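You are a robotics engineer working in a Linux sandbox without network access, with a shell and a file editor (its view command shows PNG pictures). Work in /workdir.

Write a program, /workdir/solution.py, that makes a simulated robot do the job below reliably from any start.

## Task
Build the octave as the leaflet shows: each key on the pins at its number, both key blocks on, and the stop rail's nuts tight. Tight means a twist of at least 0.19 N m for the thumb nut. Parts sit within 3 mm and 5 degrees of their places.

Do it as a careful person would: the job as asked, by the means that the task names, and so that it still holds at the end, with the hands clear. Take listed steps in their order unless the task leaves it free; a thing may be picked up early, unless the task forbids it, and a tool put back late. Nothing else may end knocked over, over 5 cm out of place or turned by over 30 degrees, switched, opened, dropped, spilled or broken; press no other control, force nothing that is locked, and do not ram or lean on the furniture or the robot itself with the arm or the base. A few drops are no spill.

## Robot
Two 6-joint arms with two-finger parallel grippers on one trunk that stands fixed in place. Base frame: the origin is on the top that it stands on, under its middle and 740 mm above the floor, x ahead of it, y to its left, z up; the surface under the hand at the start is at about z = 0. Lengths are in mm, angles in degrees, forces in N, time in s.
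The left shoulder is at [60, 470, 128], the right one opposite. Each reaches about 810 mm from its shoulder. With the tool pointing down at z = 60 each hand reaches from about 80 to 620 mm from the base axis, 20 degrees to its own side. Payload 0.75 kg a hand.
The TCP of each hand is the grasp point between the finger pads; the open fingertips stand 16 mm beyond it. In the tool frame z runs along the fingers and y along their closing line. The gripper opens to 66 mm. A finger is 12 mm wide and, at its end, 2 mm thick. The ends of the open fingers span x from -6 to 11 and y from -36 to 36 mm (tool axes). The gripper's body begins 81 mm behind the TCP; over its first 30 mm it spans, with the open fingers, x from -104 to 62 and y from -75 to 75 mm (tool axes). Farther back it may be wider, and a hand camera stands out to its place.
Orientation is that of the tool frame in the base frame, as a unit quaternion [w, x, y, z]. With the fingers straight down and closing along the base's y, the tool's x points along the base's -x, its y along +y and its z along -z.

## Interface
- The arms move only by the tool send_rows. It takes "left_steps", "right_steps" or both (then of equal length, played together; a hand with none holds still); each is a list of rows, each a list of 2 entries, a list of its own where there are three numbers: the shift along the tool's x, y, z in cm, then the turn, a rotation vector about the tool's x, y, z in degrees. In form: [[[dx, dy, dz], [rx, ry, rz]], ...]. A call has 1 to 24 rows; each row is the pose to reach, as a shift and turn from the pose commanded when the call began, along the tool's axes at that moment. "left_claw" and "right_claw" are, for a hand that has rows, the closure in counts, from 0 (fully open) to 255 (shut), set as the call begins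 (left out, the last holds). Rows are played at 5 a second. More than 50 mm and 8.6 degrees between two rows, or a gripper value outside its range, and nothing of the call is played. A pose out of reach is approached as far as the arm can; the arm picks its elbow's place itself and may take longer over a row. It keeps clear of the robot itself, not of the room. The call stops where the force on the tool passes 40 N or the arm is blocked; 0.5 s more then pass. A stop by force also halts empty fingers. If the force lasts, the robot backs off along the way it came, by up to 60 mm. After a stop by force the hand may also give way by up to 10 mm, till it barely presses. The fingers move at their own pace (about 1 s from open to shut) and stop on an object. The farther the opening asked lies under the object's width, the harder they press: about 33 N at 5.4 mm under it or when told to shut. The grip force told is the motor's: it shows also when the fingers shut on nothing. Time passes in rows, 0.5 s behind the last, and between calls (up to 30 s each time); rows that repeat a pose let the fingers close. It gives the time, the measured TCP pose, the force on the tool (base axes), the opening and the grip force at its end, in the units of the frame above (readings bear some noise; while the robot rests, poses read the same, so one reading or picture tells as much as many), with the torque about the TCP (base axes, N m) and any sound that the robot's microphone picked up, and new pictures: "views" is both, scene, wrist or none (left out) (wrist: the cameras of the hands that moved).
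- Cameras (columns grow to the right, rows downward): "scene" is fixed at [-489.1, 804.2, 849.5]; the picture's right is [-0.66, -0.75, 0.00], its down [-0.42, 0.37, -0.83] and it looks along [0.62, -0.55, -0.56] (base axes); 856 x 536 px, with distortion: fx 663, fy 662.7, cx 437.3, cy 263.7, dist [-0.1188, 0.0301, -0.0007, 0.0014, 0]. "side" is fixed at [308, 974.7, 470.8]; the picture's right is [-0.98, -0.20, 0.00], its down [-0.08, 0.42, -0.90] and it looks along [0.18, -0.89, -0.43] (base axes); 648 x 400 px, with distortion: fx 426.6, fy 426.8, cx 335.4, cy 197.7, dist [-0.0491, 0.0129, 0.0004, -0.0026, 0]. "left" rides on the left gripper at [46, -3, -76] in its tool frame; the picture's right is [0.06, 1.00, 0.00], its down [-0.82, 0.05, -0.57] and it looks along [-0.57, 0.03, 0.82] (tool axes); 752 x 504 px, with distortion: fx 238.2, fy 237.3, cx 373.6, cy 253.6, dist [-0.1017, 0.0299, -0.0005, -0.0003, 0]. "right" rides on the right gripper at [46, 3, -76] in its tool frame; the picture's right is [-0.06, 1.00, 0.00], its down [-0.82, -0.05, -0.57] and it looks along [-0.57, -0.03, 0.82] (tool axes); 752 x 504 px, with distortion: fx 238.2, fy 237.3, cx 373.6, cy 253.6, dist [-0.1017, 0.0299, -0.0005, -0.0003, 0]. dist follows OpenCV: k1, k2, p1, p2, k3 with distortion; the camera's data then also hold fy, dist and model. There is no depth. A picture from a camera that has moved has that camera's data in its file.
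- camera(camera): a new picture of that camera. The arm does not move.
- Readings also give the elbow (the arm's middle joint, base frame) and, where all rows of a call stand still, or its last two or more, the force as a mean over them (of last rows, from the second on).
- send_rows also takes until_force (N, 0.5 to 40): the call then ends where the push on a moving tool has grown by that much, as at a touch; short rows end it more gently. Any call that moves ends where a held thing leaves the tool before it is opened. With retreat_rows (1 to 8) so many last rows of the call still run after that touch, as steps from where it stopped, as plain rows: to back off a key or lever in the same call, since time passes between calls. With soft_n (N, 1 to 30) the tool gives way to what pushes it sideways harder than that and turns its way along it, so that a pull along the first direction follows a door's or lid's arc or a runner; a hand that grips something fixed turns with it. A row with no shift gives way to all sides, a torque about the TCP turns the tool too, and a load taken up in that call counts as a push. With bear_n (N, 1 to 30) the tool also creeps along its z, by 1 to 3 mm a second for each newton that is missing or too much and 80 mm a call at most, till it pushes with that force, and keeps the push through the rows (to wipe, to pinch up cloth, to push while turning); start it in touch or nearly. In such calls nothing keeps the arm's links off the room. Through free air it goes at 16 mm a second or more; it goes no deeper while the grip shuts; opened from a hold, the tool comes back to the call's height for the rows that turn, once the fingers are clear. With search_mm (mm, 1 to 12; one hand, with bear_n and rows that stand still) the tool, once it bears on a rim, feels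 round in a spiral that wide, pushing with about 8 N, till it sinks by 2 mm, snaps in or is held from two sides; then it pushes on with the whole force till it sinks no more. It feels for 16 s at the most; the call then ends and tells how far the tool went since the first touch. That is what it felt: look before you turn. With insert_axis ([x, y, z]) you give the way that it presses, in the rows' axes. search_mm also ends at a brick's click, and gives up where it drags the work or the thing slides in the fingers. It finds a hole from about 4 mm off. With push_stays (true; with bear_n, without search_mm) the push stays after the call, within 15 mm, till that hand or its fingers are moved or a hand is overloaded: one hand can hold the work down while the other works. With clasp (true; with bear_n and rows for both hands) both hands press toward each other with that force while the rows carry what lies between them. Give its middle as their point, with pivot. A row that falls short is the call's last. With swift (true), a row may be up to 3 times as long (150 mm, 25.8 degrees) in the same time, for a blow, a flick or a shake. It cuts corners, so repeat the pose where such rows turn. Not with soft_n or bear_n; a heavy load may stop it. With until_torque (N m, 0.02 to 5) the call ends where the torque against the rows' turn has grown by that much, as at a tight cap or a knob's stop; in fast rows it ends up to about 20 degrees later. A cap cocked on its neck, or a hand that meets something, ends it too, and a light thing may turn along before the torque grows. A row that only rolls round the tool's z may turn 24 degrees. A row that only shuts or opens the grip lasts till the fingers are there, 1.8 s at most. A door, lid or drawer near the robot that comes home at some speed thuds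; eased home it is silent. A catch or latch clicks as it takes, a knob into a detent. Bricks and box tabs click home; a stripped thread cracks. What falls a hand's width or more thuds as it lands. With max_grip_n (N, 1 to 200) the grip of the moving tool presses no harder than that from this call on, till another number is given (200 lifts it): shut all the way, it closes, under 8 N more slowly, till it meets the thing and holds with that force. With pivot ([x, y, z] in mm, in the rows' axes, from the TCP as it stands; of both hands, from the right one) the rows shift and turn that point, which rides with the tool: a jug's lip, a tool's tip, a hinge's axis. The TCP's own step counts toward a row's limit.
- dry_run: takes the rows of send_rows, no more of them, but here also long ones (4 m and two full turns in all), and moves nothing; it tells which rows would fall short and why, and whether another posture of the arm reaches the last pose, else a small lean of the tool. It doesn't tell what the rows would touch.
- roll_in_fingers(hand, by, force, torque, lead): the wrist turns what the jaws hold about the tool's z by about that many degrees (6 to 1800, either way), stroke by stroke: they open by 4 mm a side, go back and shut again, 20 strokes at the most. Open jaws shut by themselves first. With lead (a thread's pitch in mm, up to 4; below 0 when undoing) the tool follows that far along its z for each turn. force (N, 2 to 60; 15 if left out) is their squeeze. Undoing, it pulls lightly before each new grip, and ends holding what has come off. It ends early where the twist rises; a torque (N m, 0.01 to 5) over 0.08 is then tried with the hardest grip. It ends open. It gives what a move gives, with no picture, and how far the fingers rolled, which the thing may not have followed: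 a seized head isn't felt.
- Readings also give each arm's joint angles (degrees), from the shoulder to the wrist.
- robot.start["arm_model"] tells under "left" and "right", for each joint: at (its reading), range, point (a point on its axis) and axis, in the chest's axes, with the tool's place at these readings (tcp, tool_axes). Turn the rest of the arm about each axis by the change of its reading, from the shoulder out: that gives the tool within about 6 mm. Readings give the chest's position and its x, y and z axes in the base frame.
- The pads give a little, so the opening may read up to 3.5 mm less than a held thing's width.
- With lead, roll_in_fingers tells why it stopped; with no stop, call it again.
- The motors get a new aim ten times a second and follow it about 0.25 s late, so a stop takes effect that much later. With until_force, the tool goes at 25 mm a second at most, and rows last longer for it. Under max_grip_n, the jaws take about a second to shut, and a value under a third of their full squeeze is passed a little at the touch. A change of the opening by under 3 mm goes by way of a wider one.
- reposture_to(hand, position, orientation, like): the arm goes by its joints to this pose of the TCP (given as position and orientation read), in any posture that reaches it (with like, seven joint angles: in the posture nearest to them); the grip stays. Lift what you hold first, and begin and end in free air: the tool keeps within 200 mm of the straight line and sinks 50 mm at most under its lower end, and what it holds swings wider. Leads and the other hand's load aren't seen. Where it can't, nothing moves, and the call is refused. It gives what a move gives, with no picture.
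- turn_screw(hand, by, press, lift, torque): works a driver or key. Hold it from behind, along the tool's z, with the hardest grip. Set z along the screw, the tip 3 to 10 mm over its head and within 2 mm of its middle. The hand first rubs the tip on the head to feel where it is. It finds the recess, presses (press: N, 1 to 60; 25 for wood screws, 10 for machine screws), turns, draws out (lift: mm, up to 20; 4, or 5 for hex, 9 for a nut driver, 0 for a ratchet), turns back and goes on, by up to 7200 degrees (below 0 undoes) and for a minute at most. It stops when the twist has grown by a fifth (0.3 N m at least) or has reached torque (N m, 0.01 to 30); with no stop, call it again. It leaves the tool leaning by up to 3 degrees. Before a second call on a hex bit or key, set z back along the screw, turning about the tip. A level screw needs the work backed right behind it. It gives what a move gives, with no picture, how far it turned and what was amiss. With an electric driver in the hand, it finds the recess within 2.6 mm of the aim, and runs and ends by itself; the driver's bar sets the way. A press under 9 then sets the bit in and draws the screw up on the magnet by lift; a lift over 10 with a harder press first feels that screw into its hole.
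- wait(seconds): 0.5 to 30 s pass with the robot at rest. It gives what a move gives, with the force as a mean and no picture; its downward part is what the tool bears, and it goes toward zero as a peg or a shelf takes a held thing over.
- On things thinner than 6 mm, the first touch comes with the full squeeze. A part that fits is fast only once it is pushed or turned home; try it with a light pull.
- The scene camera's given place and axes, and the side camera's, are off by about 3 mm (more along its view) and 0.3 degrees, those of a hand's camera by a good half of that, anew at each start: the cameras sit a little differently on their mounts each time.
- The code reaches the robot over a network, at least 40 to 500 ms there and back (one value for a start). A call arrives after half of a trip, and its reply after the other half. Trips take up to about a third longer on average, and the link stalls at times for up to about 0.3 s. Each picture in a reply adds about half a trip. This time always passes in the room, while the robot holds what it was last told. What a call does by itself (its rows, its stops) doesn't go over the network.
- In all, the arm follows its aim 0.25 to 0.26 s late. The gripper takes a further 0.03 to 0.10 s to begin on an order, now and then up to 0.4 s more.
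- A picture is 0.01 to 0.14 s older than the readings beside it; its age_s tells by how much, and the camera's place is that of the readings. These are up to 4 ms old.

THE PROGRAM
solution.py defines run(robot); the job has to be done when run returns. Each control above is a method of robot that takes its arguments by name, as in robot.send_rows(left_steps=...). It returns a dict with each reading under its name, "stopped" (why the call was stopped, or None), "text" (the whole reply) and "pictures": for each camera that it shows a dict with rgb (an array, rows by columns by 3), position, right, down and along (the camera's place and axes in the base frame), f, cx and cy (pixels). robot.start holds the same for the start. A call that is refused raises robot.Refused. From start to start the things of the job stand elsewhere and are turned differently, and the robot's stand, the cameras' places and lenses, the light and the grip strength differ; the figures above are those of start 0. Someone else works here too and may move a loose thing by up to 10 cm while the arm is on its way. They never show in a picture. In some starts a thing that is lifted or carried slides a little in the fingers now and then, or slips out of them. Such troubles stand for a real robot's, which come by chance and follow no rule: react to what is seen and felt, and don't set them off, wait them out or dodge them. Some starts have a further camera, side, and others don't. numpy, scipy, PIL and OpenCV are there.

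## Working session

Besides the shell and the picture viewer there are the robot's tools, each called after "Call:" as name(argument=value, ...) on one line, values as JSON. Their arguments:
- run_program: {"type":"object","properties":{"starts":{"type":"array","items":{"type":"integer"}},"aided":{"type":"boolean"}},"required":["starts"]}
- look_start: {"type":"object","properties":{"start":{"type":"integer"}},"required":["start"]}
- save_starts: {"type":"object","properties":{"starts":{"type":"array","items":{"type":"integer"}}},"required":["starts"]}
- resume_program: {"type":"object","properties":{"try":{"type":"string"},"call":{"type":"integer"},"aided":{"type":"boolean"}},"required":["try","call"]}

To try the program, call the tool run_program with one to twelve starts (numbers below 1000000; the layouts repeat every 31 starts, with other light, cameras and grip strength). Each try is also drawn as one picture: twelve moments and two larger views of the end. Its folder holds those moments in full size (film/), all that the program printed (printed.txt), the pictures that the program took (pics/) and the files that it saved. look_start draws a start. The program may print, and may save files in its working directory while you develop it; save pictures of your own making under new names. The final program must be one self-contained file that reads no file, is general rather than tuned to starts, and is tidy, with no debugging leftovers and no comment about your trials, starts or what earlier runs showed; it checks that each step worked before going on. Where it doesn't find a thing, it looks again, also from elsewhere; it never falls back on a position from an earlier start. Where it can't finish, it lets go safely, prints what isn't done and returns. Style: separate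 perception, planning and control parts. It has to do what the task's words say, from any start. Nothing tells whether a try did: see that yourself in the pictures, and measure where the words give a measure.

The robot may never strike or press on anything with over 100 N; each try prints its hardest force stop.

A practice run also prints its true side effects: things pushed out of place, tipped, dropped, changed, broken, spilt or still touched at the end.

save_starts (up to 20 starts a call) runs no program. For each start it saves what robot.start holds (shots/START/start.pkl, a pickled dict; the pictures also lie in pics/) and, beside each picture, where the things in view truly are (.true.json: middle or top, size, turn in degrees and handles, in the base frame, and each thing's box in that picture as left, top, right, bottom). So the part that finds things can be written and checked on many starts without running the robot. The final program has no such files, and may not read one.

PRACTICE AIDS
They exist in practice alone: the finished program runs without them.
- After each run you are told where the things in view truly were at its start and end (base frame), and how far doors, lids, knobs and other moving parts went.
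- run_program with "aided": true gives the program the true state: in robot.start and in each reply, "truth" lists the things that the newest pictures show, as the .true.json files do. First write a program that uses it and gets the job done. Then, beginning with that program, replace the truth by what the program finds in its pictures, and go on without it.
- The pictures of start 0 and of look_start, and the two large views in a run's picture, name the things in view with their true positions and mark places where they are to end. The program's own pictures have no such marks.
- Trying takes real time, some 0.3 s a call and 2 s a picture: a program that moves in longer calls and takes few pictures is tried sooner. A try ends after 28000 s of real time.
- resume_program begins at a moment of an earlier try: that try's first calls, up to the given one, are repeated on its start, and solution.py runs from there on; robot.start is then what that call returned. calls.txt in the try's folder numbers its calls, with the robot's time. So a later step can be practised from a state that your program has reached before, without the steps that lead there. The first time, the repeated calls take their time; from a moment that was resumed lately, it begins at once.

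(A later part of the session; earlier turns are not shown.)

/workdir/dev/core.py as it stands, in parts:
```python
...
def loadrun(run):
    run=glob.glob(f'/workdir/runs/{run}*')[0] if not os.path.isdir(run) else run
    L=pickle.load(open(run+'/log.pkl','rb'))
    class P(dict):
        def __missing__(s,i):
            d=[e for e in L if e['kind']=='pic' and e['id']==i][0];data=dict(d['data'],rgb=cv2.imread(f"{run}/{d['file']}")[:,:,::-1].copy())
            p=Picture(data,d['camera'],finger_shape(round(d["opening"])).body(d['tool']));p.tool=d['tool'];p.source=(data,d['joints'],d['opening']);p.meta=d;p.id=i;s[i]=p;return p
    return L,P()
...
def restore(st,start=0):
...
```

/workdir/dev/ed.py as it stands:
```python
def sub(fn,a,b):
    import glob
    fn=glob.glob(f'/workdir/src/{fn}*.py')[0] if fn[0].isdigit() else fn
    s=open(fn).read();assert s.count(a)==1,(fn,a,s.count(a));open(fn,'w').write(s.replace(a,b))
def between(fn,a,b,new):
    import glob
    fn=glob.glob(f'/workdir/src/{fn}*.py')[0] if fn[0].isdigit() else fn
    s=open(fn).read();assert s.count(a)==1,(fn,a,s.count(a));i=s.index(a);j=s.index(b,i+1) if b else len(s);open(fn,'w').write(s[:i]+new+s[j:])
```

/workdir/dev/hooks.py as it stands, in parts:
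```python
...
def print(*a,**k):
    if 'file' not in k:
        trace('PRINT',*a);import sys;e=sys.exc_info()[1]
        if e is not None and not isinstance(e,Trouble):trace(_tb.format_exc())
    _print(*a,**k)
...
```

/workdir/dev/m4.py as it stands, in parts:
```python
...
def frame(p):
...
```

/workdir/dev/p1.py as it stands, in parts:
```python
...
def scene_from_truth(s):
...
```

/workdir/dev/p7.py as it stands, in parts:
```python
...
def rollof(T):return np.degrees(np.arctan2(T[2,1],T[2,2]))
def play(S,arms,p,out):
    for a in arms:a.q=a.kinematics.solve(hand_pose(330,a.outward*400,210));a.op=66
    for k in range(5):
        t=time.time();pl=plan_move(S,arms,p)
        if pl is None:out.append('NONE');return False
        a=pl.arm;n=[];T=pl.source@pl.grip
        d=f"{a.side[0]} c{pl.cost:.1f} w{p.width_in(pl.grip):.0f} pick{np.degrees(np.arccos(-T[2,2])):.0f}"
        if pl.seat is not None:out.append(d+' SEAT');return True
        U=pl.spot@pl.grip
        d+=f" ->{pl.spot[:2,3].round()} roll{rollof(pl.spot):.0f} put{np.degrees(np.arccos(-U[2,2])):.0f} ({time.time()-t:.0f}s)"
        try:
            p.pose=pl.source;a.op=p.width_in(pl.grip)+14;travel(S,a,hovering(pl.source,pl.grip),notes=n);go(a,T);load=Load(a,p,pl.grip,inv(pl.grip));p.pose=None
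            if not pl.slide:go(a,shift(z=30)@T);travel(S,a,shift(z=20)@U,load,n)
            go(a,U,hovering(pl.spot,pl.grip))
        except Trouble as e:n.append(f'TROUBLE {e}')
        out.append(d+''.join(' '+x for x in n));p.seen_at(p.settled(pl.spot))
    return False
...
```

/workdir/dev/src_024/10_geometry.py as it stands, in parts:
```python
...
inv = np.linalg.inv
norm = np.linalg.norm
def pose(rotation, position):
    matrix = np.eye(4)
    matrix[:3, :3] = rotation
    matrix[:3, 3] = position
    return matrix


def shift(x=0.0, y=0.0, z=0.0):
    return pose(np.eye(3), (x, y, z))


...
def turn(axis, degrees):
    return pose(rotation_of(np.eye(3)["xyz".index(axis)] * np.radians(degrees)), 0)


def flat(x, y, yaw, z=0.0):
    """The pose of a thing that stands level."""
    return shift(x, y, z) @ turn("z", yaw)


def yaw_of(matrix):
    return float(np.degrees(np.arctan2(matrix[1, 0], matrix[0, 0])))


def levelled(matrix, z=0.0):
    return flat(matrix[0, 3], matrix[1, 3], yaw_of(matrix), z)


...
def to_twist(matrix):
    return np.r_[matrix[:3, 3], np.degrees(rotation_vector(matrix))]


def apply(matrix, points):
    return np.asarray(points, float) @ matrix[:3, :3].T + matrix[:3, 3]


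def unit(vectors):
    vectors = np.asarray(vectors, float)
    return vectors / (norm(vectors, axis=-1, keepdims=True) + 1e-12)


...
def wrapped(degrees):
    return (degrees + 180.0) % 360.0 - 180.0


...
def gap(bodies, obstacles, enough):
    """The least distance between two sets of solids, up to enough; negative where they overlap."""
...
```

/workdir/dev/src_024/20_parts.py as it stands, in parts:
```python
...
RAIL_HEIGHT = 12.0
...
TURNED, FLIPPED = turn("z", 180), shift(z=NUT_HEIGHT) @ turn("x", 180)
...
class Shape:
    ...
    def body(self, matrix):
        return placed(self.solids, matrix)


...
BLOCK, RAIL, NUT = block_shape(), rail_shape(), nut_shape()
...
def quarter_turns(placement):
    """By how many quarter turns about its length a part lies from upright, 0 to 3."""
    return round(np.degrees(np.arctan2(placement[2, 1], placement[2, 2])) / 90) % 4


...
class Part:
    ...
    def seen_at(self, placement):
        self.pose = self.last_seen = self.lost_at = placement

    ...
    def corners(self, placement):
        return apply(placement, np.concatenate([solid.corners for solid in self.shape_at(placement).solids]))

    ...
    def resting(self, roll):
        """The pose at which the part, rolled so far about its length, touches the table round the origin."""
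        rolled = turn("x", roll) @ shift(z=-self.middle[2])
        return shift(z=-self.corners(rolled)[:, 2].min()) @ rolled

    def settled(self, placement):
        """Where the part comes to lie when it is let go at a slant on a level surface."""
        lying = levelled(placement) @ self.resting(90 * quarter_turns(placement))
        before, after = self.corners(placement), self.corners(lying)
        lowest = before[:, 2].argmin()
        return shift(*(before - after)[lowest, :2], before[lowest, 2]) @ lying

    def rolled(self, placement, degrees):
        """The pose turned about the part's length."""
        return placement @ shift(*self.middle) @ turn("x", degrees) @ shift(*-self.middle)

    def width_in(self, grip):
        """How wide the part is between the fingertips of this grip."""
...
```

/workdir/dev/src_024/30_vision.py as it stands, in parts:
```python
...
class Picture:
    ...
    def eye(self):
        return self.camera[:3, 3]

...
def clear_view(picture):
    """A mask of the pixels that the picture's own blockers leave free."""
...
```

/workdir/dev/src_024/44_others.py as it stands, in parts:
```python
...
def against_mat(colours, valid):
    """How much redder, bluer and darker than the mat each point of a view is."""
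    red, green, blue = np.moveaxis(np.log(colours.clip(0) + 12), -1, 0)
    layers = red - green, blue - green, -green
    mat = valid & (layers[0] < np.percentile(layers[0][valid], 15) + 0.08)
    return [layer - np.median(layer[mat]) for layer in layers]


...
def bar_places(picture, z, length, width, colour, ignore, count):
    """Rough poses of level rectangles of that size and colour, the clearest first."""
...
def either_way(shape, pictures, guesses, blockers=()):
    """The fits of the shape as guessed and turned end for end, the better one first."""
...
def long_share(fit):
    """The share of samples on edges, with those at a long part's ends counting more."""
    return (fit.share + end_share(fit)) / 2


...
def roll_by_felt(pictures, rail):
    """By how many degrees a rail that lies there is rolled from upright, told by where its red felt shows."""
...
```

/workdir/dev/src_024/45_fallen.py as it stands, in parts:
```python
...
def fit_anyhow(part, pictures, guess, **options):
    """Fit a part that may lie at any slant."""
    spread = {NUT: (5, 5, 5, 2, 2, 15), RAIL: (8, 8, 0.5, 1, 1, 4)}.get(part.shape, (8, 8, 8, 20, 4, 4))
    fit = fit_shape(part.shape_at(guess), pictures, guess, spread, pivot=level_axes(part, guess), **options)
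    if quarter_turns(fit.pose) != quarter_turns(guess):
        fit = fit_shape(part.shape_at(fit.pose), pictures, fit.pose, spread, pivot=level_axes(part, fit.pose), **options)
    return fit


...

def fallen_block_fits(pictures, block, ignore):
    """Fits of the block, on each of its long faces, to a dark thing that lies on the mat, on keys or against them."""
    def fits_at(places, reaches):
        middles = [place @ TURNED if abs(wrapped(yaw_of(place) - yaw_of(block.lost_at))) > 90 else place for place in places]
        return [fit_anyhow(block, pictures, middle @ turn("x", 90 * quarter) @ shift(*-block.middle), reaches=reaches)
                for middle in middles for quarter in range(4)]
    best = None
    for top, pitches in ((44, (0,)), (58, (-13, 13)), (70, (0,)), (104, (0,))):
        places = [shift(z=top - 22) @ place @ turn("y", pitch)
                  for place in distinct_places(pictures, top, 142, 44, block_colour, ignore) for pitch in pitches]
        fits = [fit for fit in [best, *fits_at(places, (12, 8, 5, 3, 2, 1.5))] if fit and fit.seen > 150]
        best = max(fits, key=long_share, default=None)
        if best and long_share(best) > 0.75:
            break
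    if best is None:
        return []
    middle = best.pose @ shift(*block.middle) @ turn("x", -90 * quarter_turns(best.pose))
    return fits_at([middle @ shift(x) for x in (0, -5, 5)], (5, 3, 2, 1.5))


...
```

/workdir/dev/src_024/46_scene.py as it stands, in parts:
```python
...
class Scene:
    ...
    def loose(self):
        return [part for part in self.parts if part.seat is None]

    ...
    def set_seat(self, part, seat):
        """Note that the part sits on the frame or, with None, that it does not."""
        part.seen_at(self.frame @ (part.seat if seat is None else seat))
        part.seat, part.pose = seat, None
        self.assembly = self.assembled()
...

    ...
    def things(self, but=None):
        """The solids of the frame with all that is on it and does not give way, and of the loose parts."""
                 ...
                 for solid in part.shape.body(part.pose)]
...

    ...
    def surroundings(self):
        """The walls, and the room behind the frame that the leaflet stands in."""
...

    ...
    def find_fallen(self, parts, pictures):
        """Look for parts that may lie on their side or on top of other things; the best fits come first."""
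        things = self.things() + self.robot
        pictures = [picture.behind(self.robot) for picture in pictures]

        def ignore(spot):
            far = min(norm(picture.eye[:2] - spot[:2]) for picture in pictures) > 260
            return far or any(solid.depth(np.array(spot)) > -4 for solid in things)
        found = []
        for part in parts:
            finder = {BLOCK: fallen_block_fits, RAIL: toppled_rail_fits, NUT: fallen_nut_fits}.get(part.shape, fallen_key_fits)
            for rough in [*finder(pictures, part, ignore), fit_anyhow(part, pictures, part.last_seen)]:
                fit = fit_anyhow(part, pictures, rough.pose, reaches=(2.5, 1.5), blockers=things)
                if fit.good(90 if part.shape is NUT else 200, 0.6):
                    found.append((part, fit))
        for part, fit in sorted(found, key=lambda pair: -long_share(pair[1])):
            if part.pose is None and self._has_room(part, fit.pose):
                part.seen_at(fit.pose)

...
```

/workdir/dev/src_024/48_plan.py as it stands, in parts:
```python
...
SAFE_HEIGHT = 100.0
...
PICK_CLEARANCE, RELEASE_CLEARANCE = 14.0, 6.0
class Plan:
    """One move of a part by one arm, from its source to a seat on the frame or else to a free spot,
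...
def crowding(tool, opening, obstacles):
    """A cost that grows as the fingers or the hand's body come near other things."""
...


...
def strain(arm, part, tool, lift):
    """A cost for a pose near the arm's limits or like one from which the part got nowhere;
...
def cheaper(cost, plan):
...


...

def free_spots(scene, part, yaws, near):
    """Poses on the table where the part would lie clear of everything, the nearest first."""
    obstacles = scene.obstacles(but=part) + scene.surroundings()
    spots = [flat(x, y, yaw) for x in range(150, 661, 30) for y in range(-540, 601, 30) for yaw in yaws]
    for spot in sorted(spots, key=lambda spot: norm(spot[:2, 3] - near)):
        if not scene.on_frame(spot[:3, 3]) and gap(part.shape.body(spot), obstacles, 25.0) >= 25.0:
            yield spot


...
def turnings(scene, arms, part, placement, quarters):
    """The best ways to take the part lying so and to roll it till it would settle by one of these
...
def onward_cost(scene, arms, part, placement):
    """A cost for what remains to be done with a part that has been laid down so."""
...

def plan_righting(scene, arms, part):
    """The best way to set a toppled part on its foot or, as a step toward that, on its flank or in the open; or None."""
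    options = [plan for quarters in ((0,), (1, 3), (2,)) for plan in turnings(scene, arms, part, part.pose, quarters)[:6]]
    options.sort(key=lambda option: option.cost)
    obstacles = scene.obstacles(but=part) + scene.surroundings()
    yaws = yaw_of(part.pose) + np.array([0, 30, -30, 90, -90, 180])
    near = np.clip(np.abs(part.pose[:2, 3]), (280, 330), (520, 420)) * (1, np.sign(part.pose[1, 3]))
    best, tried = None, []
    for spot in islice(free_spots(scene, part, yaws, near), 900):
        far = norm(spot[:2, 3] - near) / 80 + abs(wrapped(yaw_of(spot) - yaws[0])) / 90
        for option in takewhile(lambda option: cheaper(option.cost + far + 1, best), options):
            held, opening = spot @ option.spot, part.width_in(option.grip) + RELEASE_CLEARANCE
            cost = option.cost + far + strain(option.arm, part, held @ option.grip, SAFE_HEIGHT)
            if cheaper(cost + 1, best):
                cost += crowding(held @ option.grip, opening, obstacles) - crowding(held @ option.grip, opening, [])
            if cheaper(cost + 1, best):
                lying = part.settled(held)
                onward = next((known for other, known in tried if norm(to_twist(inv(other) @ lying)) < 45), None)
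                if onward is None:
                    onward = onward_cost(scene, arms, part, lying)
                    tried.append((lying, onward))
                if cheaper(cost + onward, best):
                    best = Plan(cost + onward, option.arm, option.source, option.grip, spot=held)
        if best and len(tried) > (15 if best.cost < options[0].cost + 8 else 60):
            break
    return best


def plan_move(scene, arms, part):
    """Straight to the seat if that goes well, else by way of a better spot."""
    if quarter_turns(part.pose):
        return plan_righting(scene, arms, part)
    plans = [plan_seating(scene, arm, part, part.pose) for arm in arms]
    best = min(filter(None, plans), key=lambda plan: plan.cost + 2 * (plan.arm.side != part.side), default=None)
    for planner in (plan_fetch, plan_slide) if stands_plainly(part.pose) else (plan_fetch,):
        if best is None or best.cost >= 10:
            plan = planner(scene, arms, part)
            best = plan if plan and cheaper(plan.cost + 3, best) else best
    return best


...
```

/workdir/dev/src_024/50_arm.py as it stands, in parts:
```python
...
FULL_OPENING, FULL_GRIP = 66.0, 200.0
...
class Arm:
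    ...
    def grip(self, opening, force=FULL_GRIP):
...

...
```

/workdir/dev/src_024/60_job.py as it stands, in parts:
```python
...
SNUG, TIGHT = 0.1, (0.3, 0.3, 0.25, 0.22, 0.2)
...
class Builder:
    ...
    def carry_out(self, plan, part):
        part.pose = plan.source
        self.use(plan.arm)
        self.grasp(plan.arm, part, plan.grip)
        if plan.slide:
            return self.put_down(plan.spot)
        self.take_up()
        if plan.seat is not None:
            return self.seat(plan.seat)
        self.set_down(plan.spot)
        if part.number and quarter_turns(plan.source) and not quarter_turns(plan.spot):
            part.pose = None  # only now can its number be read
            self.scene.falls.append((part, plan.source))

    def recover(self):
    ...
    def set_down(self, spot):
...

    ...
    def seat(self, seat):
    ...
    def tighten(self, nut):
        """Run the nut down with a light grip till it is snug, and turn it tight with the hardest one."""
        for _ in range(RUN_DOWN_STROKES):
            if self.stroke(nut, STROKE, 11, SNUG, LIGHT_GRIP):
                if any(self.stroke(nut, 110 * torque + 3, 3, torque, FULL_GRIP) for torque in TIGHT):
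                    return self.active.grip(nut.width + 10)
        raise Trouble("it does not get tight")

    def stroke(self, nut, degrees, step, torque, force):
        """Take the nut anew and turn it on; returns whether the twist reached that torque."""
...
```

```bash
cd /workdir/dev; cat p1.py | head -30; cat > p8.py <<'E'
from p7 import *
S,arms=scene_from_truth(141%31)
for q in S.parts[:6]:S.set_seat(q,q.seats[0])
p=S.parts[6];print([(q.name,q.pose[:3,3].round()) for q in S.loose() if q.pose is not None],S.walls.right,S.walls.back)
S.walls.right,S.walls.back=-641,793
for yaw,roll in ((-97,90),(-97,270),(83,90),(83,270)):
    T=flat(663,-487,yaw)@p.resting(roll)@shift(-15)
    if T[0,2]>0:continue
    print(yaw,roll,T[:3,0].round(2));p.seen_at(T);out=[];print(play(S,arms,p,out),*out,sep='\n')
    p.seen_at(T)
    for qs in ((0,),(1,3)):print([(round(o.cost,1),o.arm.side[0],round(rollof(o.spot)),(o.source@o.grip)[:3,2].round(2).tolist(),(o.spot@o.grip)[:3,2].round(2).tolist()) for o in turnings(S,arms,p,T,qs)[:4]])
E
python3 p8.py
```

```text
from core import *
import json,time
def scene_from_truth(s):
    R=FakeRobot(s);l=Link(R);W=Walls();arms=[Arm(l,x,W) for x in('left','right')];S=Scene([a.kinematics.shoulder for a in arms],W)
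    T={}
    for f in glob.glob(f'/workdir/shots/{s}/pics/*.true.json'):
        for t in json.load(open(f))['things']:T[(t['name'],*t['centre'])]=t
    T=list(T.values());f=[t for t in T if 'frame' in t['name']][0];S.frame=flat(*f['centre'][:2],f['yaw']+90)
    rng=np.random.default_rng(s);pool={(k,sd):list(rng.permutation([n for n in kind if (n<=6)==sd])) for k,kind in(('natural',NATURALS),('sharp',SHARPS)) for sd in(True,False)}
    for t in T:
        c=t['centre'];left=c[1]>S.frame[1,3]
        if 'loose' in t['name']:
            k=t['name'].split()[1];n=pool[k,bool(left)].pop();S.parts[n-1].seen_at(flat(*c[:2],t['yaw']+90)@shift(11 if k=='natural' else -14.7))
        elif 'block' in t['name']:S.parts[12 if left else 13].seen_at(flat(*c[:2],t['yaw']+90))
        elif 'rail' in t['name']:S.parts[14].seen_at(flat(*c[:2],t['yaw']))
    near=S.frame[1,3]>-15;W.right=-590 if near else -645;W.back=745 if s==12 else 795
    S.parts[15].seen_at(flat(430,-500+40*near,0));S.parts[16].seen_at(flat(640,-480+40*near,0))
    return S,arms
if __name__=='__main__':
  import sys
  for s in map(int,sys.argv[1:]):
    S,arms=scene_from_truth(s);out=[];t0=time.time()
    for p in S.parts:
        if p.pose is None:out.append('?');continue
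        for k in range(2):
            t1=time.time();pl=plan_move(S,arms,p)
            if pl is None:out.append(p.name+' NONE');break
            g=pl.grip;tip=apply(g,(2.5,0,16));d=f"{p.name[-8:]}:{pl.arm.side[0]} c{pl.cost:.1f} x{tip[0]:.0f} y{yaw_of(g):.0f} l{np.degrees(np.arcsin(g[0,2])):.0f}"+(f" t{np.degrees(np.arcsin(g[1,2])):.0f}" if p.shape is RAIL else '')
            d+=f" h{release_height(S,p,pl.seat,g):.0f}" if pl.seat is not None else f" ->{pl.spot[:3,3].round()}"
            if time.time()-t1>2:d+=f' ({time.time()-t1:.0f}s)'
[('key 7', array([ 419., -389.,    0.])), ('key 8', array([ 401., -340.,    0.])), ('key 9', array([ 454., -301.,    0.])), ('key 10', array([ 365., -450.,    0.])), ('key 11', array([ 399., -213.,    0.])), ('key 12', array([ 356., -254.,    0.])), ('left key block', array([267., 493.,   0.])), ('right key block', array([ 254., -557.,    0.])), ('stop rail', array([691., 398.,   0.])), ('right thumb nut', array([ 430., -500.,    0.])), ('left thumb nut', array([ 640., -480.,    0.]))] -645 795
-97 90 [-0.12 -0.99  0.  ]
True
r c11.3 w40 pick20 ->[ 555. -491.] roll90 put20 (2s)
r c8.2 w31 pick0 ->[ 637. -556.] roll110 put20 (3s)
r c5.2 w40 pick38 ->[ 448. -535.] roll16 put36 (3s)
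r c2.1 w13 pick5 SEAT
[(np.float64(1.2), 'r', 8, [0.61, -0.08, -0.79], [0.0, -0.69, -0.72]), (np.float64(1.5), 'r', 16, [0.61, -0.08, -0.79], [0.0, -0.59, -0.81]), (np.float64(1.5), 'r', 16, [0.53, -0.06, -0.85], [0.0, -0.67, -0.74]), (np.float64(2.2), 'r', 16, [0.44, -0.05, -0.9], [0.0, -0.74, -0.67])]
[(np.float64(4.9), 'r', 90, [0.61, -0.08, -0.79], [0.0, 0.62, -0.79]), (np.float64(5.0), 'r', 90, [0.53, -0.06, -0.85], [0.0, 0.53, -0.85]), (np.float64(5.1), 'r', 90, [0.44, -0.05, -0.9], [0.0, 0.44, -0.9]), (np.float64(5.2), 'r', 90, [0.34, -0.04, -0.94], [0.0, 0.34, -0.94])]
83 270 [0.12 0.99 0.  ]
True
r c7.2 w40 pick38 ->[ 155. -298.] roll-16 put36 (2s) squeeze -13 way3 row6/23 body11 obst0 at [ 553. -451.  124.] yaw 173>179>-157
r c2.1 w13 pick5 SEAT
[(np.float64(1.2), 'r', -8, [0.61, -0.08, -0.79], [0.0, 0.69, -0.72]), (np.float64(1.5), 'r', -16, [0.61, -0.08, -0.79], [0.0, 0.59, -0.81]), (np.float64(1.5), 'r', -16, [0.53, -0.06, -0.85], [0.0, 0.67, -0.74]), (np.float64(2.2), 'r', -16, [0.44, -0.05, -0.9], [0.0, 0.74, -0.67])]
[(np.float64(5.0), 'r', -90, [0.61, -0.08, -0.79], [0.0, -0.62, -0.79]), (np.float64(5.0), 'r', -90, [0.53, -0.06, -0.85], [0.0, -0.53, -0.85]), (np.float64(5.1), 'r', -90, [0.44, -0.05, -0.9], [0.0, -0.44, -0.9]), (np.float64(5.2), 'r', -90, [0.34, -0.04, -0.94], [0.0, -0.34, -0.94])]
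```

```bash
cd /workdir; python3 - <<'E'
exec(open('dev/ed.py').read())
between('48','def plan_righting(','def plan_move(','''def best_landing(scene, arms, part, options, spots, rival):
    """The best of these turnings at one of the spots, each of which has a cost; or the rival plan if that is better."""
    obstacles = scene.obstacles(but=part) + scene.surroundings()
    best, tried = rival, []
    for extra, spot in spots:
        for option in takewhile(lambda option: cheaper(option.cost + extra + 1, best), options):
            held, opening = spot @ option.spot, part.width_in(option.grip) + RELEASE_CLEARANCE
            cost = option.cost + extra + strain(option.arm, part, held @ option.grip, SAFE_HEIGHT)
            if cheaper(cost + 1, best):
                cost += crowding(held @ option.grip, opening, obstacles) - crowding(held @ option.grip, opening, [])
            if cheaper(cost + 1, best):
                lying = part.settled(held)
                onward = next((known for other, known in tried if norm(to_twist(inv(other) @ lying)) < 45), None)
                if onward is None:
                    onward = onward_cost(scene, arms, part, lying)
                    tried.append((lying, onward))
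                if cheaper(cost + onward, best):
                    best = Plan(cost + onward, option.arm, option.source, option.grip, spot=held)
        if best and len(tried) > (15 if best.cost < options[0].cost + extra + 6 else 60):
            break
    return best


def plan_righting(scene, arms, part):
    """The best way to set a toppled part on its foot or, as a step toward that, on its flank or in the open; or None.
    Such a step counts for less the more often the part has got nowhere."""
    yaw = yaw_of(part.pose)
    near = np.clip(np.abs(part.pose[:2, 3]), (280, 330), (520, 420)) * (1, np.sign(part.pose[1, 3]))
    spots = [(norm(spot[:2, 3] - near) / 80 + abs(wrapped(yaw_of(spot) - yaw)) / 90, spot)
             for spot in islice(free_spots(scene, part, yaw + np.arange(0, 360, 30), near, 18.0), 1800)]
    spots.sort(key=lambda pair: pair[0])
    upright = turnings(scene, arms, part, part.pose, (0,))[:6]
    best = best_landing(scene, arms, part, upright, spots, None)
    later = 3 * len(part.dead_ends) + (best.cost - upright[0].cost if best else 0.0)
    for quarters in ((1, 3), (2,)):
        options = turnings(scene, arms, part, part.pose, quarters)[:6]
        best = best_landing(scene, arms, part, options, [(extra + later, spot) for extra, spot in spots], best)
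    return best


''')
sub('48','def free_spots(scene, part, yaws, near):','def free_spots(scene, part, yaws, near, room=25.0):')
sub('48','gap(part.shape.body(spot), obstacles, 25.0) >= 25.0:','gap(part.shape.body(spot), obstacles, room) >= room:')
sub('48','''        if best and len(tried) > (15''','''        if best and options and len(tried) > (15''') if 0 else None
sub('60','''        self.set_down(plan.spot)
        if part.number and quarter_turns(plan.source) and not quarter_turns(plan.spot):
''','''        self.set_down(plan.spot)
        if quarter_turns(plan.spot):
            part.dead_ends.append(plan.spot @ plan.grip)
        elif part.number and quarter_turns(plan.source):
''')
E
sed -n '/^def plan_righting/,/^def plan_move/p' src/48_plan.py | tail -5; cd dev; sed -i 's/out.append(d+.\{2\}.join(. .+x for x in n));p.seen_at(p.settled(pl.spot))/&\n        if quarter_turns(pl.spot):p.dead_ends.append(pl.spot@pl.grip)/' p7.py; grep -n -A1 "p.seen_at(p.settled" p7.py; sed -i 's/range(5):/range(7):/' p7.py
cat > p9.py <<'E'
from p7 import *
for s in map(int,sys.argv[1:]):
    S,arms=scene_from_truth(s%31);rng=np.random.default_rng(s)
    i=rng.choice([0,1,6,6,7]);p=S.parts[i]
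    if p.pose is None:continue
    for q in S.parts[:i]:S.set_seat(q,q.seats[0])
    for n in S.parts[15:]:
        n.pose=None;n.last_seen=None
        for _ in range(200):
            T=flat(rng.uniform(380,650),rng.uniform(S.walls.right+75,S.walls.right+175),0)
            if gap(n.shape.body(T),S.obstacles(),30)>=30:break
        n.seen_at(T)
    src=p.pose;seat=S.frame@p.seats[0];p.pose=None;O=S.obstacles(but=p)+S.surroundings();quarter=rng.choice([1,3,1,3,1,3,2])
    for _ in range(300):
        f=rng.uniform(-.1,.3);xy=src[:2,3]*(1-f)+seat[:2,3]*f+rng.normal(0,12,2)
        T=flat(*xy,yaw_of(src)+rng.normal(0,4))@p.resting(90*quarter)
        if gap(p.shape.body(T),O,5)>=3:break
    p.seen_at(T);out=[];ok=play(S,arms,p,out)
    print(s,p.name,'q',quarter,T[:2,3].round(),'gap',round(gap(p.shape.body(T),O,50)),'' if ok else 'FAIL',' | '.join(out),flush=True)
E
python3 p8.py | grep -v float64 | tail -8; (timeout 170 python3 p9.py $(seq 200 207) > /tmp/a.txt & timeout 170 python3 p9.py $(seq 208 215) > /tmp/b.txt; wait); cat /tmp/a.txt /tmp/b.txt | cut -c1-260
```

```text
        best = best_landing(scene, arms, part, options, [(extra + later, spot) for extra, spot in spots], best)
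    return best


def plan_move(scene, arms, part):
20:        out.append(d+''.join(' '+x for x in n));p.seen_at(p.settled(pl.spot))
21-        if quarter_turns(pl.spot):p.dead_ends.append(pl.spot@pl.grip)
[('key 7', array([ 419., -389.,    0.])), ('key 8', array([ 401., -340.,    0.])), ('key 9', array([ 454., -301.,    0.])), ('key 10', array([ 365., -450.,    0.])), ('key 11', array([ 399., -213.,    0.])), ('key 12', array([ 356., -254.,    0.])), ('left key block', array([267., 493.,   0.])), ('right key block', array([ 254., -557.,    0.])), ('stop rail', array([691., 398.,   0.])), ('right thumb nut', array([ 430., -500.,    0.])), ('left thumb nut', array([ 640., -480.,    0.]))] -645 795
-97 90 [-0.12 -0.99  0.  ]Traceback (most recent call last):
  File "/workdir/dev/p8.py", line 9, in <module>
    print(yaw,roll,T[:3,0].round(2));p.seen_at(T);out=[];print(play(S,arms,p,out),*out,sep='\n')
                                                               ~~~~^^^^^^^^^^^^^^
  File "/workdir/dev/p7.py", line 8, in play
    t=time.time();pl=plan_move(S,arms,p)
                     ~~~~~~~~~^^^^^^^^^^
  File "/workdir/src/48_plan.py", line 272, in plan_move
    return plan_righting(scene, arms, part)
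  File "/workdir/src/48_plan.py", line 265, in plan_righting
    best = best_landing(scene, arms, part, options, [(extra + later, spot) for extra, spot in spots], best)
  File "/workdir/src/48_plan.py", line 247, in best_landing
    if best and len(tried) > (15 if best.cost < options[0].cost + extra + 6 else 60):
                                                ~~~~~~~^^^
IndexError: list index out of range
Traceback (most recent call last):
  File "/workdir/dev/p9.py", line 18, in <module>
    p.seen_at(T);out=[];ok=play(S,arms,p,out)
                           ~~~~^^^^^^^^^^^^^^
  File "/workdir/dev/p7.py", line 8, in play
    t=time.time();pl=plan_move(S,arms,p)
                     ~~~~~~~~~^^^^^^^^^^
  File "/workdir/src/48_plan.py", line 272, in plan_move
    return plan_righting(scene, arms, part)
  File "/workdir/src/48_plan.py", line 265, in plan_righting
    best = best_landing(scene, arms, part, options, [(extra + later, spot) for extra, spot in spots], best)
  File "/workdir/src/48_plan.py", line 247, in best_landing
    if best and len(tried) > (15 if best.cost < options[0].cost + extra + 6 else 60):
                                                ~~~~~~~^^^
IndexError: list index out of range
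Traceback (most recent call last):
  File "/workdir/dev/p9.py", line 18, in <module>
    p.seen_at(T);out=[];ok=play(S,arms,p,out)
                           ~~~~^^^^^^^^^^^^^^
  File "/workdir/dev/p7.py", line 8, in play
    t=time.time();pl=plan_move(S,arms,p)
                     ~~~~~~~~~^^^^^^^^^^
  File "/workdir/src/48_plan.py", line 272, in plan_move
    return plan_righting(scene, arms, part)
  File "/workdir/src/48_plan.py", line 265, in plan_righting
    best = best_landing(scene, arms, part, options, [(extra + later, spot) for extra, spot in spots], best)
  File "/workdir/src/48_plan.py", line 247, in best_landing
    if best and len(tried) > (15 if best.cost < options[0].cost + extra + 6 else 60):
                                                ~~~~~~~^^^
IndexError: list index out of range
```

```bash
cd /workdir; python3 - <<'E'
exec(open('dev/ed.py').read())
sub('48','if best and len(tried) > (15 if best.cost < options[0].cost + extra + 6 else 60):','if best and len(tried) > 30:')
E
cd dev; python3 p8.py | grep -v float64 | tail -7; (timeout 170 python3 p9.py $(seq 200 207) > /tmp/a.txt & timeout 170 python3 p9.py $(seq 208 215) > /tmp/b.txt; wait); cat /tmp/a.txt /tmp/b.txt | cut -c1-260
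```

```text
True
r c3.1 w40 pick38 ->[ 510. -393.] roll8 put44 (5s)
r c3.2 w13 pick5 SEAT
83 270 [0.12 0.99 0.  ]
True
r c3.2 w40 pick38 ->[ 510. -393.] roll-8 put44 (3s)
r c4.6 w13 pick30 SEAT
200 key 1 q 1 [398. 405.] gap 11  l c12.7 w24 pick0 ->[231. 375.] roll90 put0 (7s) | l c3.8 w40 pick26 ->[296. 512.] roll16 put48 (3s) | l c0.4 w13 pick8 SEAT
201 key 2 q 2 [410. 245.] gap 12  l c8.7 w13 pick0 ->[361. 434.] roll130 put50 (5s) | l c2.9 w40 pick26 ->[360. 425.] roll16 put48 (3s) | l c3.1 w13 pick21 SEAT
202 key 1 q 1 [385. 326.] gap 20  l c3.2 w40 pick26 ->[300. 305.] roll16 put48 (3s) | l c0.4 w13 pick8 SEAT
203 key 2 q 3 [377. 127.] gap -13  l c4.0 w40 pick26 ->[450. 445.] roll-16 put48 (4s) | l c2.1 w13 pick5 SEAT
204 key 7 q 3 [ 403. -277.] gap 5  r c7.5 w40 pick26 ->[ 145. -180.] roll-16 put48 (4s) | r c2.3 w13 pick21 SEAT
205 key 7 q 2 [ 344. -360.] gap 5  r c12.7 w13 pick0 ->[ 136. -239.] roll130 put50 (9s) | r c4.8 w40 pick20 ->[ 145. -240.] roll16 put54 (3s) | r c1.1 w13 pick8 SEAT
206 key 7 q 2 [ 405. -254.] gap 12  r c12.6 w13 pick0 ->[ 136. -211.] roll130 put50 (8s) | r c5.2 w40 pick26 ->[ 145. -180.] roll16 put48 (4s) TROUBLE the right hand has no way to [ 171. -198.   47.] | r c2.0 w13 pick15 SEAT
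207 key 1 q 3 [423. 325.] gap 17  l c5.4 w40 pick26 ->[510. 365.] roll-16 put48 (4s) | l c0.4 w13 pick8 SEAT
208 key 8 q 2 [ 420. -264.] gap 10  r c11.8 w13 pick0 ->[ 166. -239.] roll-130 put50 (12s) | r c3.9 w40 pick26 ->[ 175. -240.] roll-16 put48 (4s) | r c1.2 w13 pick8 SEAT
209 key 7 q 3 [ 381. -205.] gap 3  r c15.2 w24 pick0 ->[ 168. -241.] roll-90 put0 (9s) | r c4.2 w40 pick38 ->[ 154. -268.] roll-16 put36 (4s) | r c1.1 w13 pick8 SEAT
210 key 2 q 3 [374. 290.] gap 9  l c15.0 w40 pick20 ->[149. 162.] roll-90 put20 (6s) | l c6.3 w40 pick26 ->[266. 603.] roll-16 put48 (5s) | l c1.1 w13 pick8 SEAT
211 key 1 q 3 [393.  93.] gap 4  l c6.0 w40 pick26 ->[150. 265.] roll-16 put48 (5s) | l c0.4 w13 pick8 SEAT
212 key 1 q 1 [413. 138.] gap 9  l c12.3 w24 pick0 ->[435. 549.] roll90 put0 (4s) | l c3.6 w40 pick45 ->[450. 540.] roll0 put45 (4s) | l c1.5 w13 pick5 SEAT
213 key 1 q 1 [323. 382.] gap 12  l c4.1 w40 pick26 ->[452. 484.] roll16 put48 (3s) | l c0.4 w13 pick8 SEAT
214 key 1 q 1 [405. 141.] gap 12  l c10.9 w24 pick0 ->[540. 498.] roll90 put0 (4s) | l c2.0 w40 pick38 ->[540. 482.] roll8 put44 (5s) | l c3.7 w13 pick5 SEAT
215 key 8 q 2 [ 405. -425.] gap 15  r c13.0 w13 pick0 ->[ 136. -209.] roll-130 put50 (7s) | r c5.6 w40 pick26 ->[ 210. -295.] roll-16 put48 (3s) | r c1.1 w13 pick8 SEAT
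```

```bash
cd /workdir; grep -H -E "FALLEN (stop rail|\w+ key block)" runs/0{18,20,23}_*/trace.txt | grep -E "None|'(key block|stop rail)', \[[-0-9., ]*, ([3-9][0-9]|1[0-9])\.0\]" | grep -v "24.0\], 0" | sed -e 's/runs.//;s/.trace.txt:\[c[0-9]*//;s/ t[0-9]*\]//;s/\.0//g' | cut -c1-175 | head -24; grep -n -A14 "^class Picture" src/30_vision.py | head -5; grep -n "    def \|^def " src/30_vision.py
```

```text
020_start110 p56 FALLEN left key block 3 None lost [335.2, 368.1, 47.7, 165, 'r-90p3'] [('key block', [322, 347, 20], 90, -78), ('tural key', [396, 398, 11], 90, 11)]
020_start110 p70 FALLEN left key block 3 None lost [335.2, 368.1, 47.7, 165, 'r-90p3'] [('key block', [322, 347, 20], 90, -78), ('tural key', [396, 398, 11], 90, 11)]
020_start110 p77 FALLEN right key block 5 None lost [240.2, -222.4, 101.3, 7.6] [('key block', [237, -301, 20], 90, 90), ('tural key', [345, -253, 19], 0, -88)]
020_start114 p41 FALLEN left key block 5 None lost [313.8, 213.5, 99.4, 19.9] [('key block', [326, 286, 58], 15, -60), ('tural key', [326, 134, 19], 0, -90)]
020_start114 p51 FALLEN left key block 5 None lost [313.8, 213.5, 99.4, 19.9] [('key block', [326, 286, 58], 15, -60), ('tural key', [326, 134, 19], 0, -90)]
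023_start127 p210 FALLEN stop rail 5 [334, 395.9, 6.9, -81.9, 'r90p-1'] true [('stop rail', [330, 392, 7], 90, -83), ('key block', [249, 61, 42], 0, -92)]
6:class Picture:
7-    """A picture with its lens, the camera's pose in the base frame and what blocks its view."""
8-
9-    def __init__(self, data, camera, blockers=()):
10-        self.rgb = np.asarray(data["rgb"], np.float32)
9:    def __init__(self, data, camera, blockers=()):
18:    def behind(self, solids):
24:    def moved(self, matrix):
31:    def eye(self):
34:    def _through_lens(self, x, y):
41:    def pixels(self, points):
48:    def on_plane(self, pixels, height):
58:    def inside(self, pixels, margin=4):
62:    def shows(self, points, blockers=()):
68:    def sample(self, pixels):
73:    def colours(self, points):
76:    def edge_responses(self, tolerance):
96:    def __init__(self, shape, placement, picture, reach, blockers=(), own_body=True):
120:    def _find_edges(self, start, tangent, tone, reach):
138:    def trust(self):
141:    def errors(self, placement):
145:    def hits(self, placement, limit=1.0):
152:    def __init__(self, placement, matches, information):
160:    def good(self, seen=40, share=0.6):
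169:def fit_shape(shape, pictures, guess, spread, reaches=(6, 4, 2.5, 1.5), blockers=(), expected=None,
180:    def posed(twist):
197:def best_fit(shape, pictures, guesses, spread, **options):
202:def rate_places(shape, picture, places, tolerance, samples=90):
225:def clear_view(picture):
239:def grid_around(x, y, yaws, radius, step):
244:def best_places(shape, pictures, places, tolerance, count, apart=12.0):
```

```bash
cd /workdir; grep -A16 "INJECT stop rail" runs/020_start119/trace.txt | grep -v "found \[\]" | sed -e 's/\[c[0-9]* /[/;s/ t[0-9]*\]/]/;s/\.0//g' | cut -c1-170 | head -14;  grep -h -A3 -E "INJECT (stop rail|\w+ key block)" runs/023_*/trace.txt | grep INJECT | sed -e 's/\[c[0-9]* p[0-9]* t[0-9]*\] INJECT//;s/\.[0-9]//g' | tr '\n' ';'; sed -n '/^def near_view/,/^def [a-z]*(/p' src/*.py | head -14; sed -n '/^def fit_shape/,/^def best_fit/p;/^def clear_view/,/^def grid/p' src/30_vision.py
```

```text
[p78] INJECT stop rail [399.1, 400, 101.1, 55.2] 0
[p78] PRINT stop rail: the left hand was stopped: injected drop
[p78] look_over left stop rail [356.1, 357.1, 101.3, 55.6]
[p84] review []
[p84] found [('stop rail', [400.2, 393.4, 0, 50.8])] -641 789
[p84] plan ('left', 0, 'x-55 z3.2 cam180 zdir[ 0.17  0.   -0.98]', None)
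[p85] track False 106/0.64 [396.4, 395.9, 1, -130.6]
[p85] PRINT stop rail: it is not where it was seen
[p85] look_over left stop rail [400.2, 393.4, 0, 50.8]
[p88] review []
[p88] found [('stop rail', [399.6, 394, 0, 50.4])] -641 789
[p88] plan ('left', 0, 'x-55 z3.2 cam180 zdir[ 0.17  0.   -0.98]', None)
[p89] track False 108/0.62 [396.7, 396.4, 2.3, -131.2]
 left key block [285, 147, 97, -19] 0; stop rail [627, 388, 77, -22] 0; right key block [293, -286, 99, -41] 0; stop rail [377, 260, 101, -24] 0; right key block [228, -524, 98, 125] 0; stop rail [423, 316, 103, -19] 0; left key block [283, 452, 100, 132] 0; stop rail [403, 218, 102, 18] 0; left key block [252, 228, 99, 32] 0; stop rail [464, 468, 101, 18] 0; right key block [419, -316, 98, -48] 0; stop rail [344, 400, 102, 101] 0; right key block [258, -507, 98, 156] 0; stop rail [534, 340, 100, -106] 0; left key block [269, 389, 102, -126] 0; stop rail [528, 480, 77, 19] 0; left key block [414, 383, 98, -153] 0; stop rail [399, 263, 101, -81] 0; left key block [301, 438, 101, 0] 0; stop rail [395, 253, 100, 4] 0; left key block [381, 449, 51, -137] 0; stop rail [394, 294, 102, 0] 0; left key block [294, 281, 98, -7] 0; stop rail [442, 291, 101, -86] 0;def near_view(picture, z, step, radius):
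    """The top view of what lies round the camera's foot."""
    x, y = picture.eye[:2]
    return top_view(picture, np.eye(4), (x - radius, x + radius), (y - radius, y + radius), z, step)


def mortise_spots(picture):
    """Dark red spots on light wood at the height of a lying key's mortise."""
    colours, valid, points = near_view(picture, BUTTON_TOP, 1.0, 1.3 * picture.eye[2])
    green = np.log(cv2.GaussianBlur(colours[..., 1], (0, 0), 1.0).clip(0) + 15)
    around = cv2.morphologyEx(green, cv2.MORPH_CLOSE, cv2.getStructuringElement(cv2.MORPH_ELLIPSE, (11, 11)))
    smooth = cv2.GaussianBlur(colours, (0, 0), 1.5)
    depth = cv2.GaussianBlur((around - green) * (smooth[..., 0] > 1.15 * smooth[..., 1]), (0, 0), 2.0)
    peaks = valid & (depth > 0.25) & (depth >= cv2.dilate(depth, np.ones((11, 11))))
def fit_shape(shape, pictures, guess, spread, reaches=(6, 4, 2.5, 1.5), blockers=(), expected=None,
              pivot=np.eye(4), own_body=True):
    """Move the shape from the guess till its edges lie on those of the pictures.

    spread tells how far, in mm and degrees along the axes of the pivot (a pose on the shape),
    the shape may lie from the expected pose, which is the guess unless given.
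    """
    expected = (guess if expected is None else expected) @ pivot
    twist = to_twist(inv(expected) @ guess @ pivot)
    stiffness = 1 / np.array(spread, float) ** 2

    def posed(twist):
        return expected @ from_twist(twist) @ inv(pivot)

    for reach in reaches:
        matches = [Matches(shape, posed(twist), picture, reach, blockers, own_body) for picture in pictures]
        trust = np.concatenate([m.trust() for m in matches])
        for scale in (reach / 2, reach / 3, reach / 4):
            errors = [np.concatenate([m.errors(posed(twist + step)) for m in matches])
                      for step in np.r_[np.zeros((1, 6)), 0.01 * np.eye(6)]]
            slopes = (np.array(errors[1:]) - errors[0]).T / 0.01
            weights = trust / (1 + (errors[0] / scale) ** 2) ** 2 / 0.6 ** 2
            information = slopes.T @ (slopes * weights[:, None])
            twist = twist - np.linalg.solve(information + np.diag(stiffness),
                                            slopes.T @ (weights * errors[0]) + stiffness * twist)
    return Fit(posed(twist), matches, information)


def best_fit(shape, pictures, guesses, spread, **options):
def clear_view(picture):
    """A mask of the pixels that the picture's own blockers leave free."""
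    if "clear" not in picture._responses:
        height, width = picture.rgb.shape[:2]
        grid = np.stack(np.meshgrid(np.arange(0, width, 4), np.arange(0, height, 4)), -1).reshape(-1, 2)
        points = np.nan_to_num(picture.on_plane(grid, 0.0), nan=1e6)
        free = (points[:, 0] < 1e5)
        for solid in picture.blockers:
            free &= ~solid.hides(points, picture.eye, 2.5)
        small = free.reshape(-1, len(range(0, width, 4))).astype(np.uint8)
        picture._responses["clear"] = cv2.resize(small, (width, height), interpolation=cv2.INTER_NEAREST) > 0
    return picture._responses["clear"]


def grid_around(x, y, yaws, radius, step):
```

```bash
cd /workdir; python3 - <<'E'
exec(open('dev/ed.py').read())
sub('45','''    spread = {NUT: (5, 5, 5, 2, 2, 15), RAIL: (8, 8, 0.5, 1, 1, 4)}.get(part.shape, (8, 8, 8, 20, 4, 4))
''','''    spread = {NUT: (5, 5, 5, 2, 2, 15), RAIL: (8, 8, 6, 1, 3, 4)}.get(part.shape, (8, 8, 8, 20, 4, 4))
    if part.shape is RAIL and part.corners(guess)[:, 2].max() < 20:
        spread = (8, 8, 0.5, 1, 1, 4)
''')
between('45','def fallen_block_fits(','@@END@@','') if 0 else None
s=open('src/45_fallen.py').read();i=s.index('def fallen_block_fits(')
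s=s[:i]+'''def slanting_places(pictures, length, width, colour, ignore):
    """Poses of the upper faces of bars that may lie at any height and slant, the likeliest first."""
    tints = [colour(*against_mat(cv2.blur(picture.rgb, (3, 3)), clear_view(picture))) for picture in pictures]
    along = np.linspace(-0.47, 0.47, 14) * length
    inside = [(x, 0, 0) for x in along]
    beside = [(x, y, 0) for x in along[::2] for y in (-width / 2 - 7, width / 2 + 7)]
    beyond = [(x, 0, 0) for x in (-length / 2 - 8, length / 2 + 8)]

    def tint(poses, points):
        points = np.array(points) @ poses[:, :3, :3].transpose(0, 2, 1) + poses[:, None, :3, 3]
        total, count = 0.0, 0.0
        for picture, layer in zip(pictures, tints):
            pixels = picture.pixels(points)
            column, row = np.moveaxis(np.clip(np.round(pixels), 0, np.array(layer.shape[::-1]) - 1).astype(int), -1, 0)
            seen = picture.inside(pixels) & clear_view(picture)[row, column]
            total, count = total + (layer[row, column] * seen).sum(1), count + seen.sum(1)
        return (total + 0.4) / (count + 1)
    found = []
    for picture in pictures:
        for place in bar_places(picture, 60.0, length, width, colour, lambda spot: False, 2):
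            sights = apply(place, [(-length / 2, 0, 60), (length / 2, 0, 60)]) - picture.eye
            heights = np.array(list(product(np.arange(width - 2, width + 80, 5.0), repeat=2)))
            poses = []
            for first, last in picture.eye + sights * ((heights - picture.eye[2]) / sights[:, 2])[..., None]:
                pitch = np.degrees(np.arcsin(unit(first - last)[2]))
                poses.append(shift(*(first + last) / 2) @ turn("z", yaw_of(place)) @ turn("y", pitch))
            poses = np.concatenate([np.array(poses) @ shift(x) for x in range(-42, 43, 7)])
            merit = tint(poses, inside) - 0.6 * tint(poses, beside) - 0.3 * tint(poses, beyond)
            found.append((merit.max(), poses[merit.argmax()]))
    chosen = []
    for _, place in sorted(found, key=lambda pair: -pair[0]):
        if all(norm(place[:3, 3] - other[:3, 3]) > 6 for other in chosen) and not ignore(place[:3, 3]):
            chosen.append(place)
    return chosen[:3]


def fallen_block_fits(pictures, block, ignore):
    """Fits of the block, on each of its long faces, to a dark thing that lies on the mat, on keys or against them."""
    def fits_at(places, reaches):
        middles = [place @ TURNED if abs(wrapped(yaw_of(place) - yaw_of(block.lost_at))) > 90 else place for place in places]
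        return [fit_anyhow(block, pictures, middle @ turn("x", 90 * quarter) @ shift(*-block.middle), reaches=reaches)
                for middle in middles for quarter in range(4)]

    def guesses():
        for top, pitches in ((44, (0,)), (58, (-13, 13)), (70, (0,)), (104, (0,))):
            yield [shift(z=top - 22) @ place @ turn("y", pitch)
                   for place in distinct_places(pictures, top, 142, 44, block_colour, ignore) for pitch in pitches]
        yield [place @ shift(z=-22) for place in slanting_places(pictures, 142, 44, block_colour, ignore)]
    best = None
    for places in guesses():
        fits = [fit for fit in [best, *fits_at(places, (12, 8, 5, 3, 2, 1.5))] if fit and fit.seen > 150]
        best = max(fits, key=long_share, default=None)
        if best and long_share(best) > 0.75:
            break
    if best is None:
        return []
    middle = best.pose @ shift(*block.middle) @ turn("x", -90 * quarter_turns(best.pose))
    return fits_at([middle @ shift(x) for x in (0, -5, 5)], (5, 3, 2, 1.5))


def fallen_rail_fits(pictures, rail, ignore):
    """Fits of the rail, on any of its long faces, to what lies on the mat or on other things."""
    places = [levelled(either_way(RAIL, pictures, [place])[0].pose)
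              for place in distinct_places(pictures, RAIL_HEIGHT, 240, 14, rail_colour, ignore)]
    guesses = [place @ rail.resting(roll_by_felt(pictures, place)) for place in places]
    for place in slanting_places(pictures, 240, 14, rail_colour, ignore):
        upright = fit_anyhow(rail, pictures, place @ shift(z=-RAIL_HEIGHT)).pose
        guesses.append(rail.rolled(upright, roll_by_felt(pictures, upright)))
    return [fit_anyhow(rail, pictures, guess) for guess in guesses]


'''
open('src/45_fallen.py','w').write(s)
sub('46','RAIL: toppled_rail_fits','RAIL: fallen_rail_fits')
sub('60','''                if any(self.stroke(nut, 110 * torque + 3, 3, torque, FULL_GRIP) for torque in TIGHT):
                    return self.active.grip(nut.width + 10)
''','''                for torque in TIGHT:
                    if self.stroke(nut, 110 * torque + 3, 3, torque, FULL_GRIP):
                        print(f"The {nut.name} is turned to {torque} N m.")
                        return self.active.grip(nut.width + 10)
''')
E
./build.sh; python3 dev/names.py; cd dev; cat > n4.py <<'E'
from core import *
import sys,time
for r,ids,pi in (('023_start123',range(188,193),14),('023_start128',range(264,270),14),('023_start131',range(224,229),14),('023_start123',range(188,193),13),('022_start123',range(24,29),12),('020_start114',range(37,42),12),('023_start130',range(170,175),14),('023_start127',range(206,211),14)):
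    L,P=loadrun(r);pics=[P[i] for i in ids]
    S,arms=restore(P[ids[-1]].meta['state'],int(r[-3:])%31)[:2];part=S.parts[pi];T=None
    if part.seat is not None:
        T=S.frame@part.seat
        for q in S.parts[15:]:
            if q.seat is not None:S.set_seat(q,None)
        S.set_seat(part,None);part.last_seen=flat(500,500,0)
    if part.lost_at is None:part.lost_at=part.last_seen
    part.pose=None;t=time.time();S.find_fallen([part],pics)
    f=lambda T:None if T is None else (apply(T,part.middle).round(1),round(yaw_of(T)),round(np.degrees(np.arctan2(T[2,1],T[2,2]))),round(np.degrees(np.arcsin(T[2,0]))))
    print(r,part.name,f(T),f(part.pose),round(time.time()-t),flush=True)
E
python3 n4.py
```

```text
undefined set()
unused []
unknown attrs set()
duplicates []
023_start123 stop rail (array([369.1, -54.5,  63.4]), -88, 0, 0) (array([366.9, -56. ,  64.3]), 92, 1, 1) 10
023_start128 stop rail (array([382.2, -45.4,  62.9]), -88, 0, 0) (array([381.4, -18.3,  59. ]), 90, -1, -6) 13
023_start131 stop rail (array([381.6, -42.2,  64. ]), -92, 0, 0) (array([379.8, -42.4,  66.3]), 88, 0, 0) 10
023_start123 right key block (array([ 287.3, -162.2,   41.4]), 2, 0, 0) (array([ 285.2, -160.2,   41.2]), 3, 1, 0) 8
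022_start123 left key block None (array([275.7,  97.2,  29.9]), 0, -47, -1) 26
020_start114 left key block None None 23
023_start130 stop rail None (array([470.8, 313.3,   4.5]), 155, -179, 0) 12
023_start127 stop rail None (array([328. , 395.1,   6.9]), -82, 90, 1) 13
```

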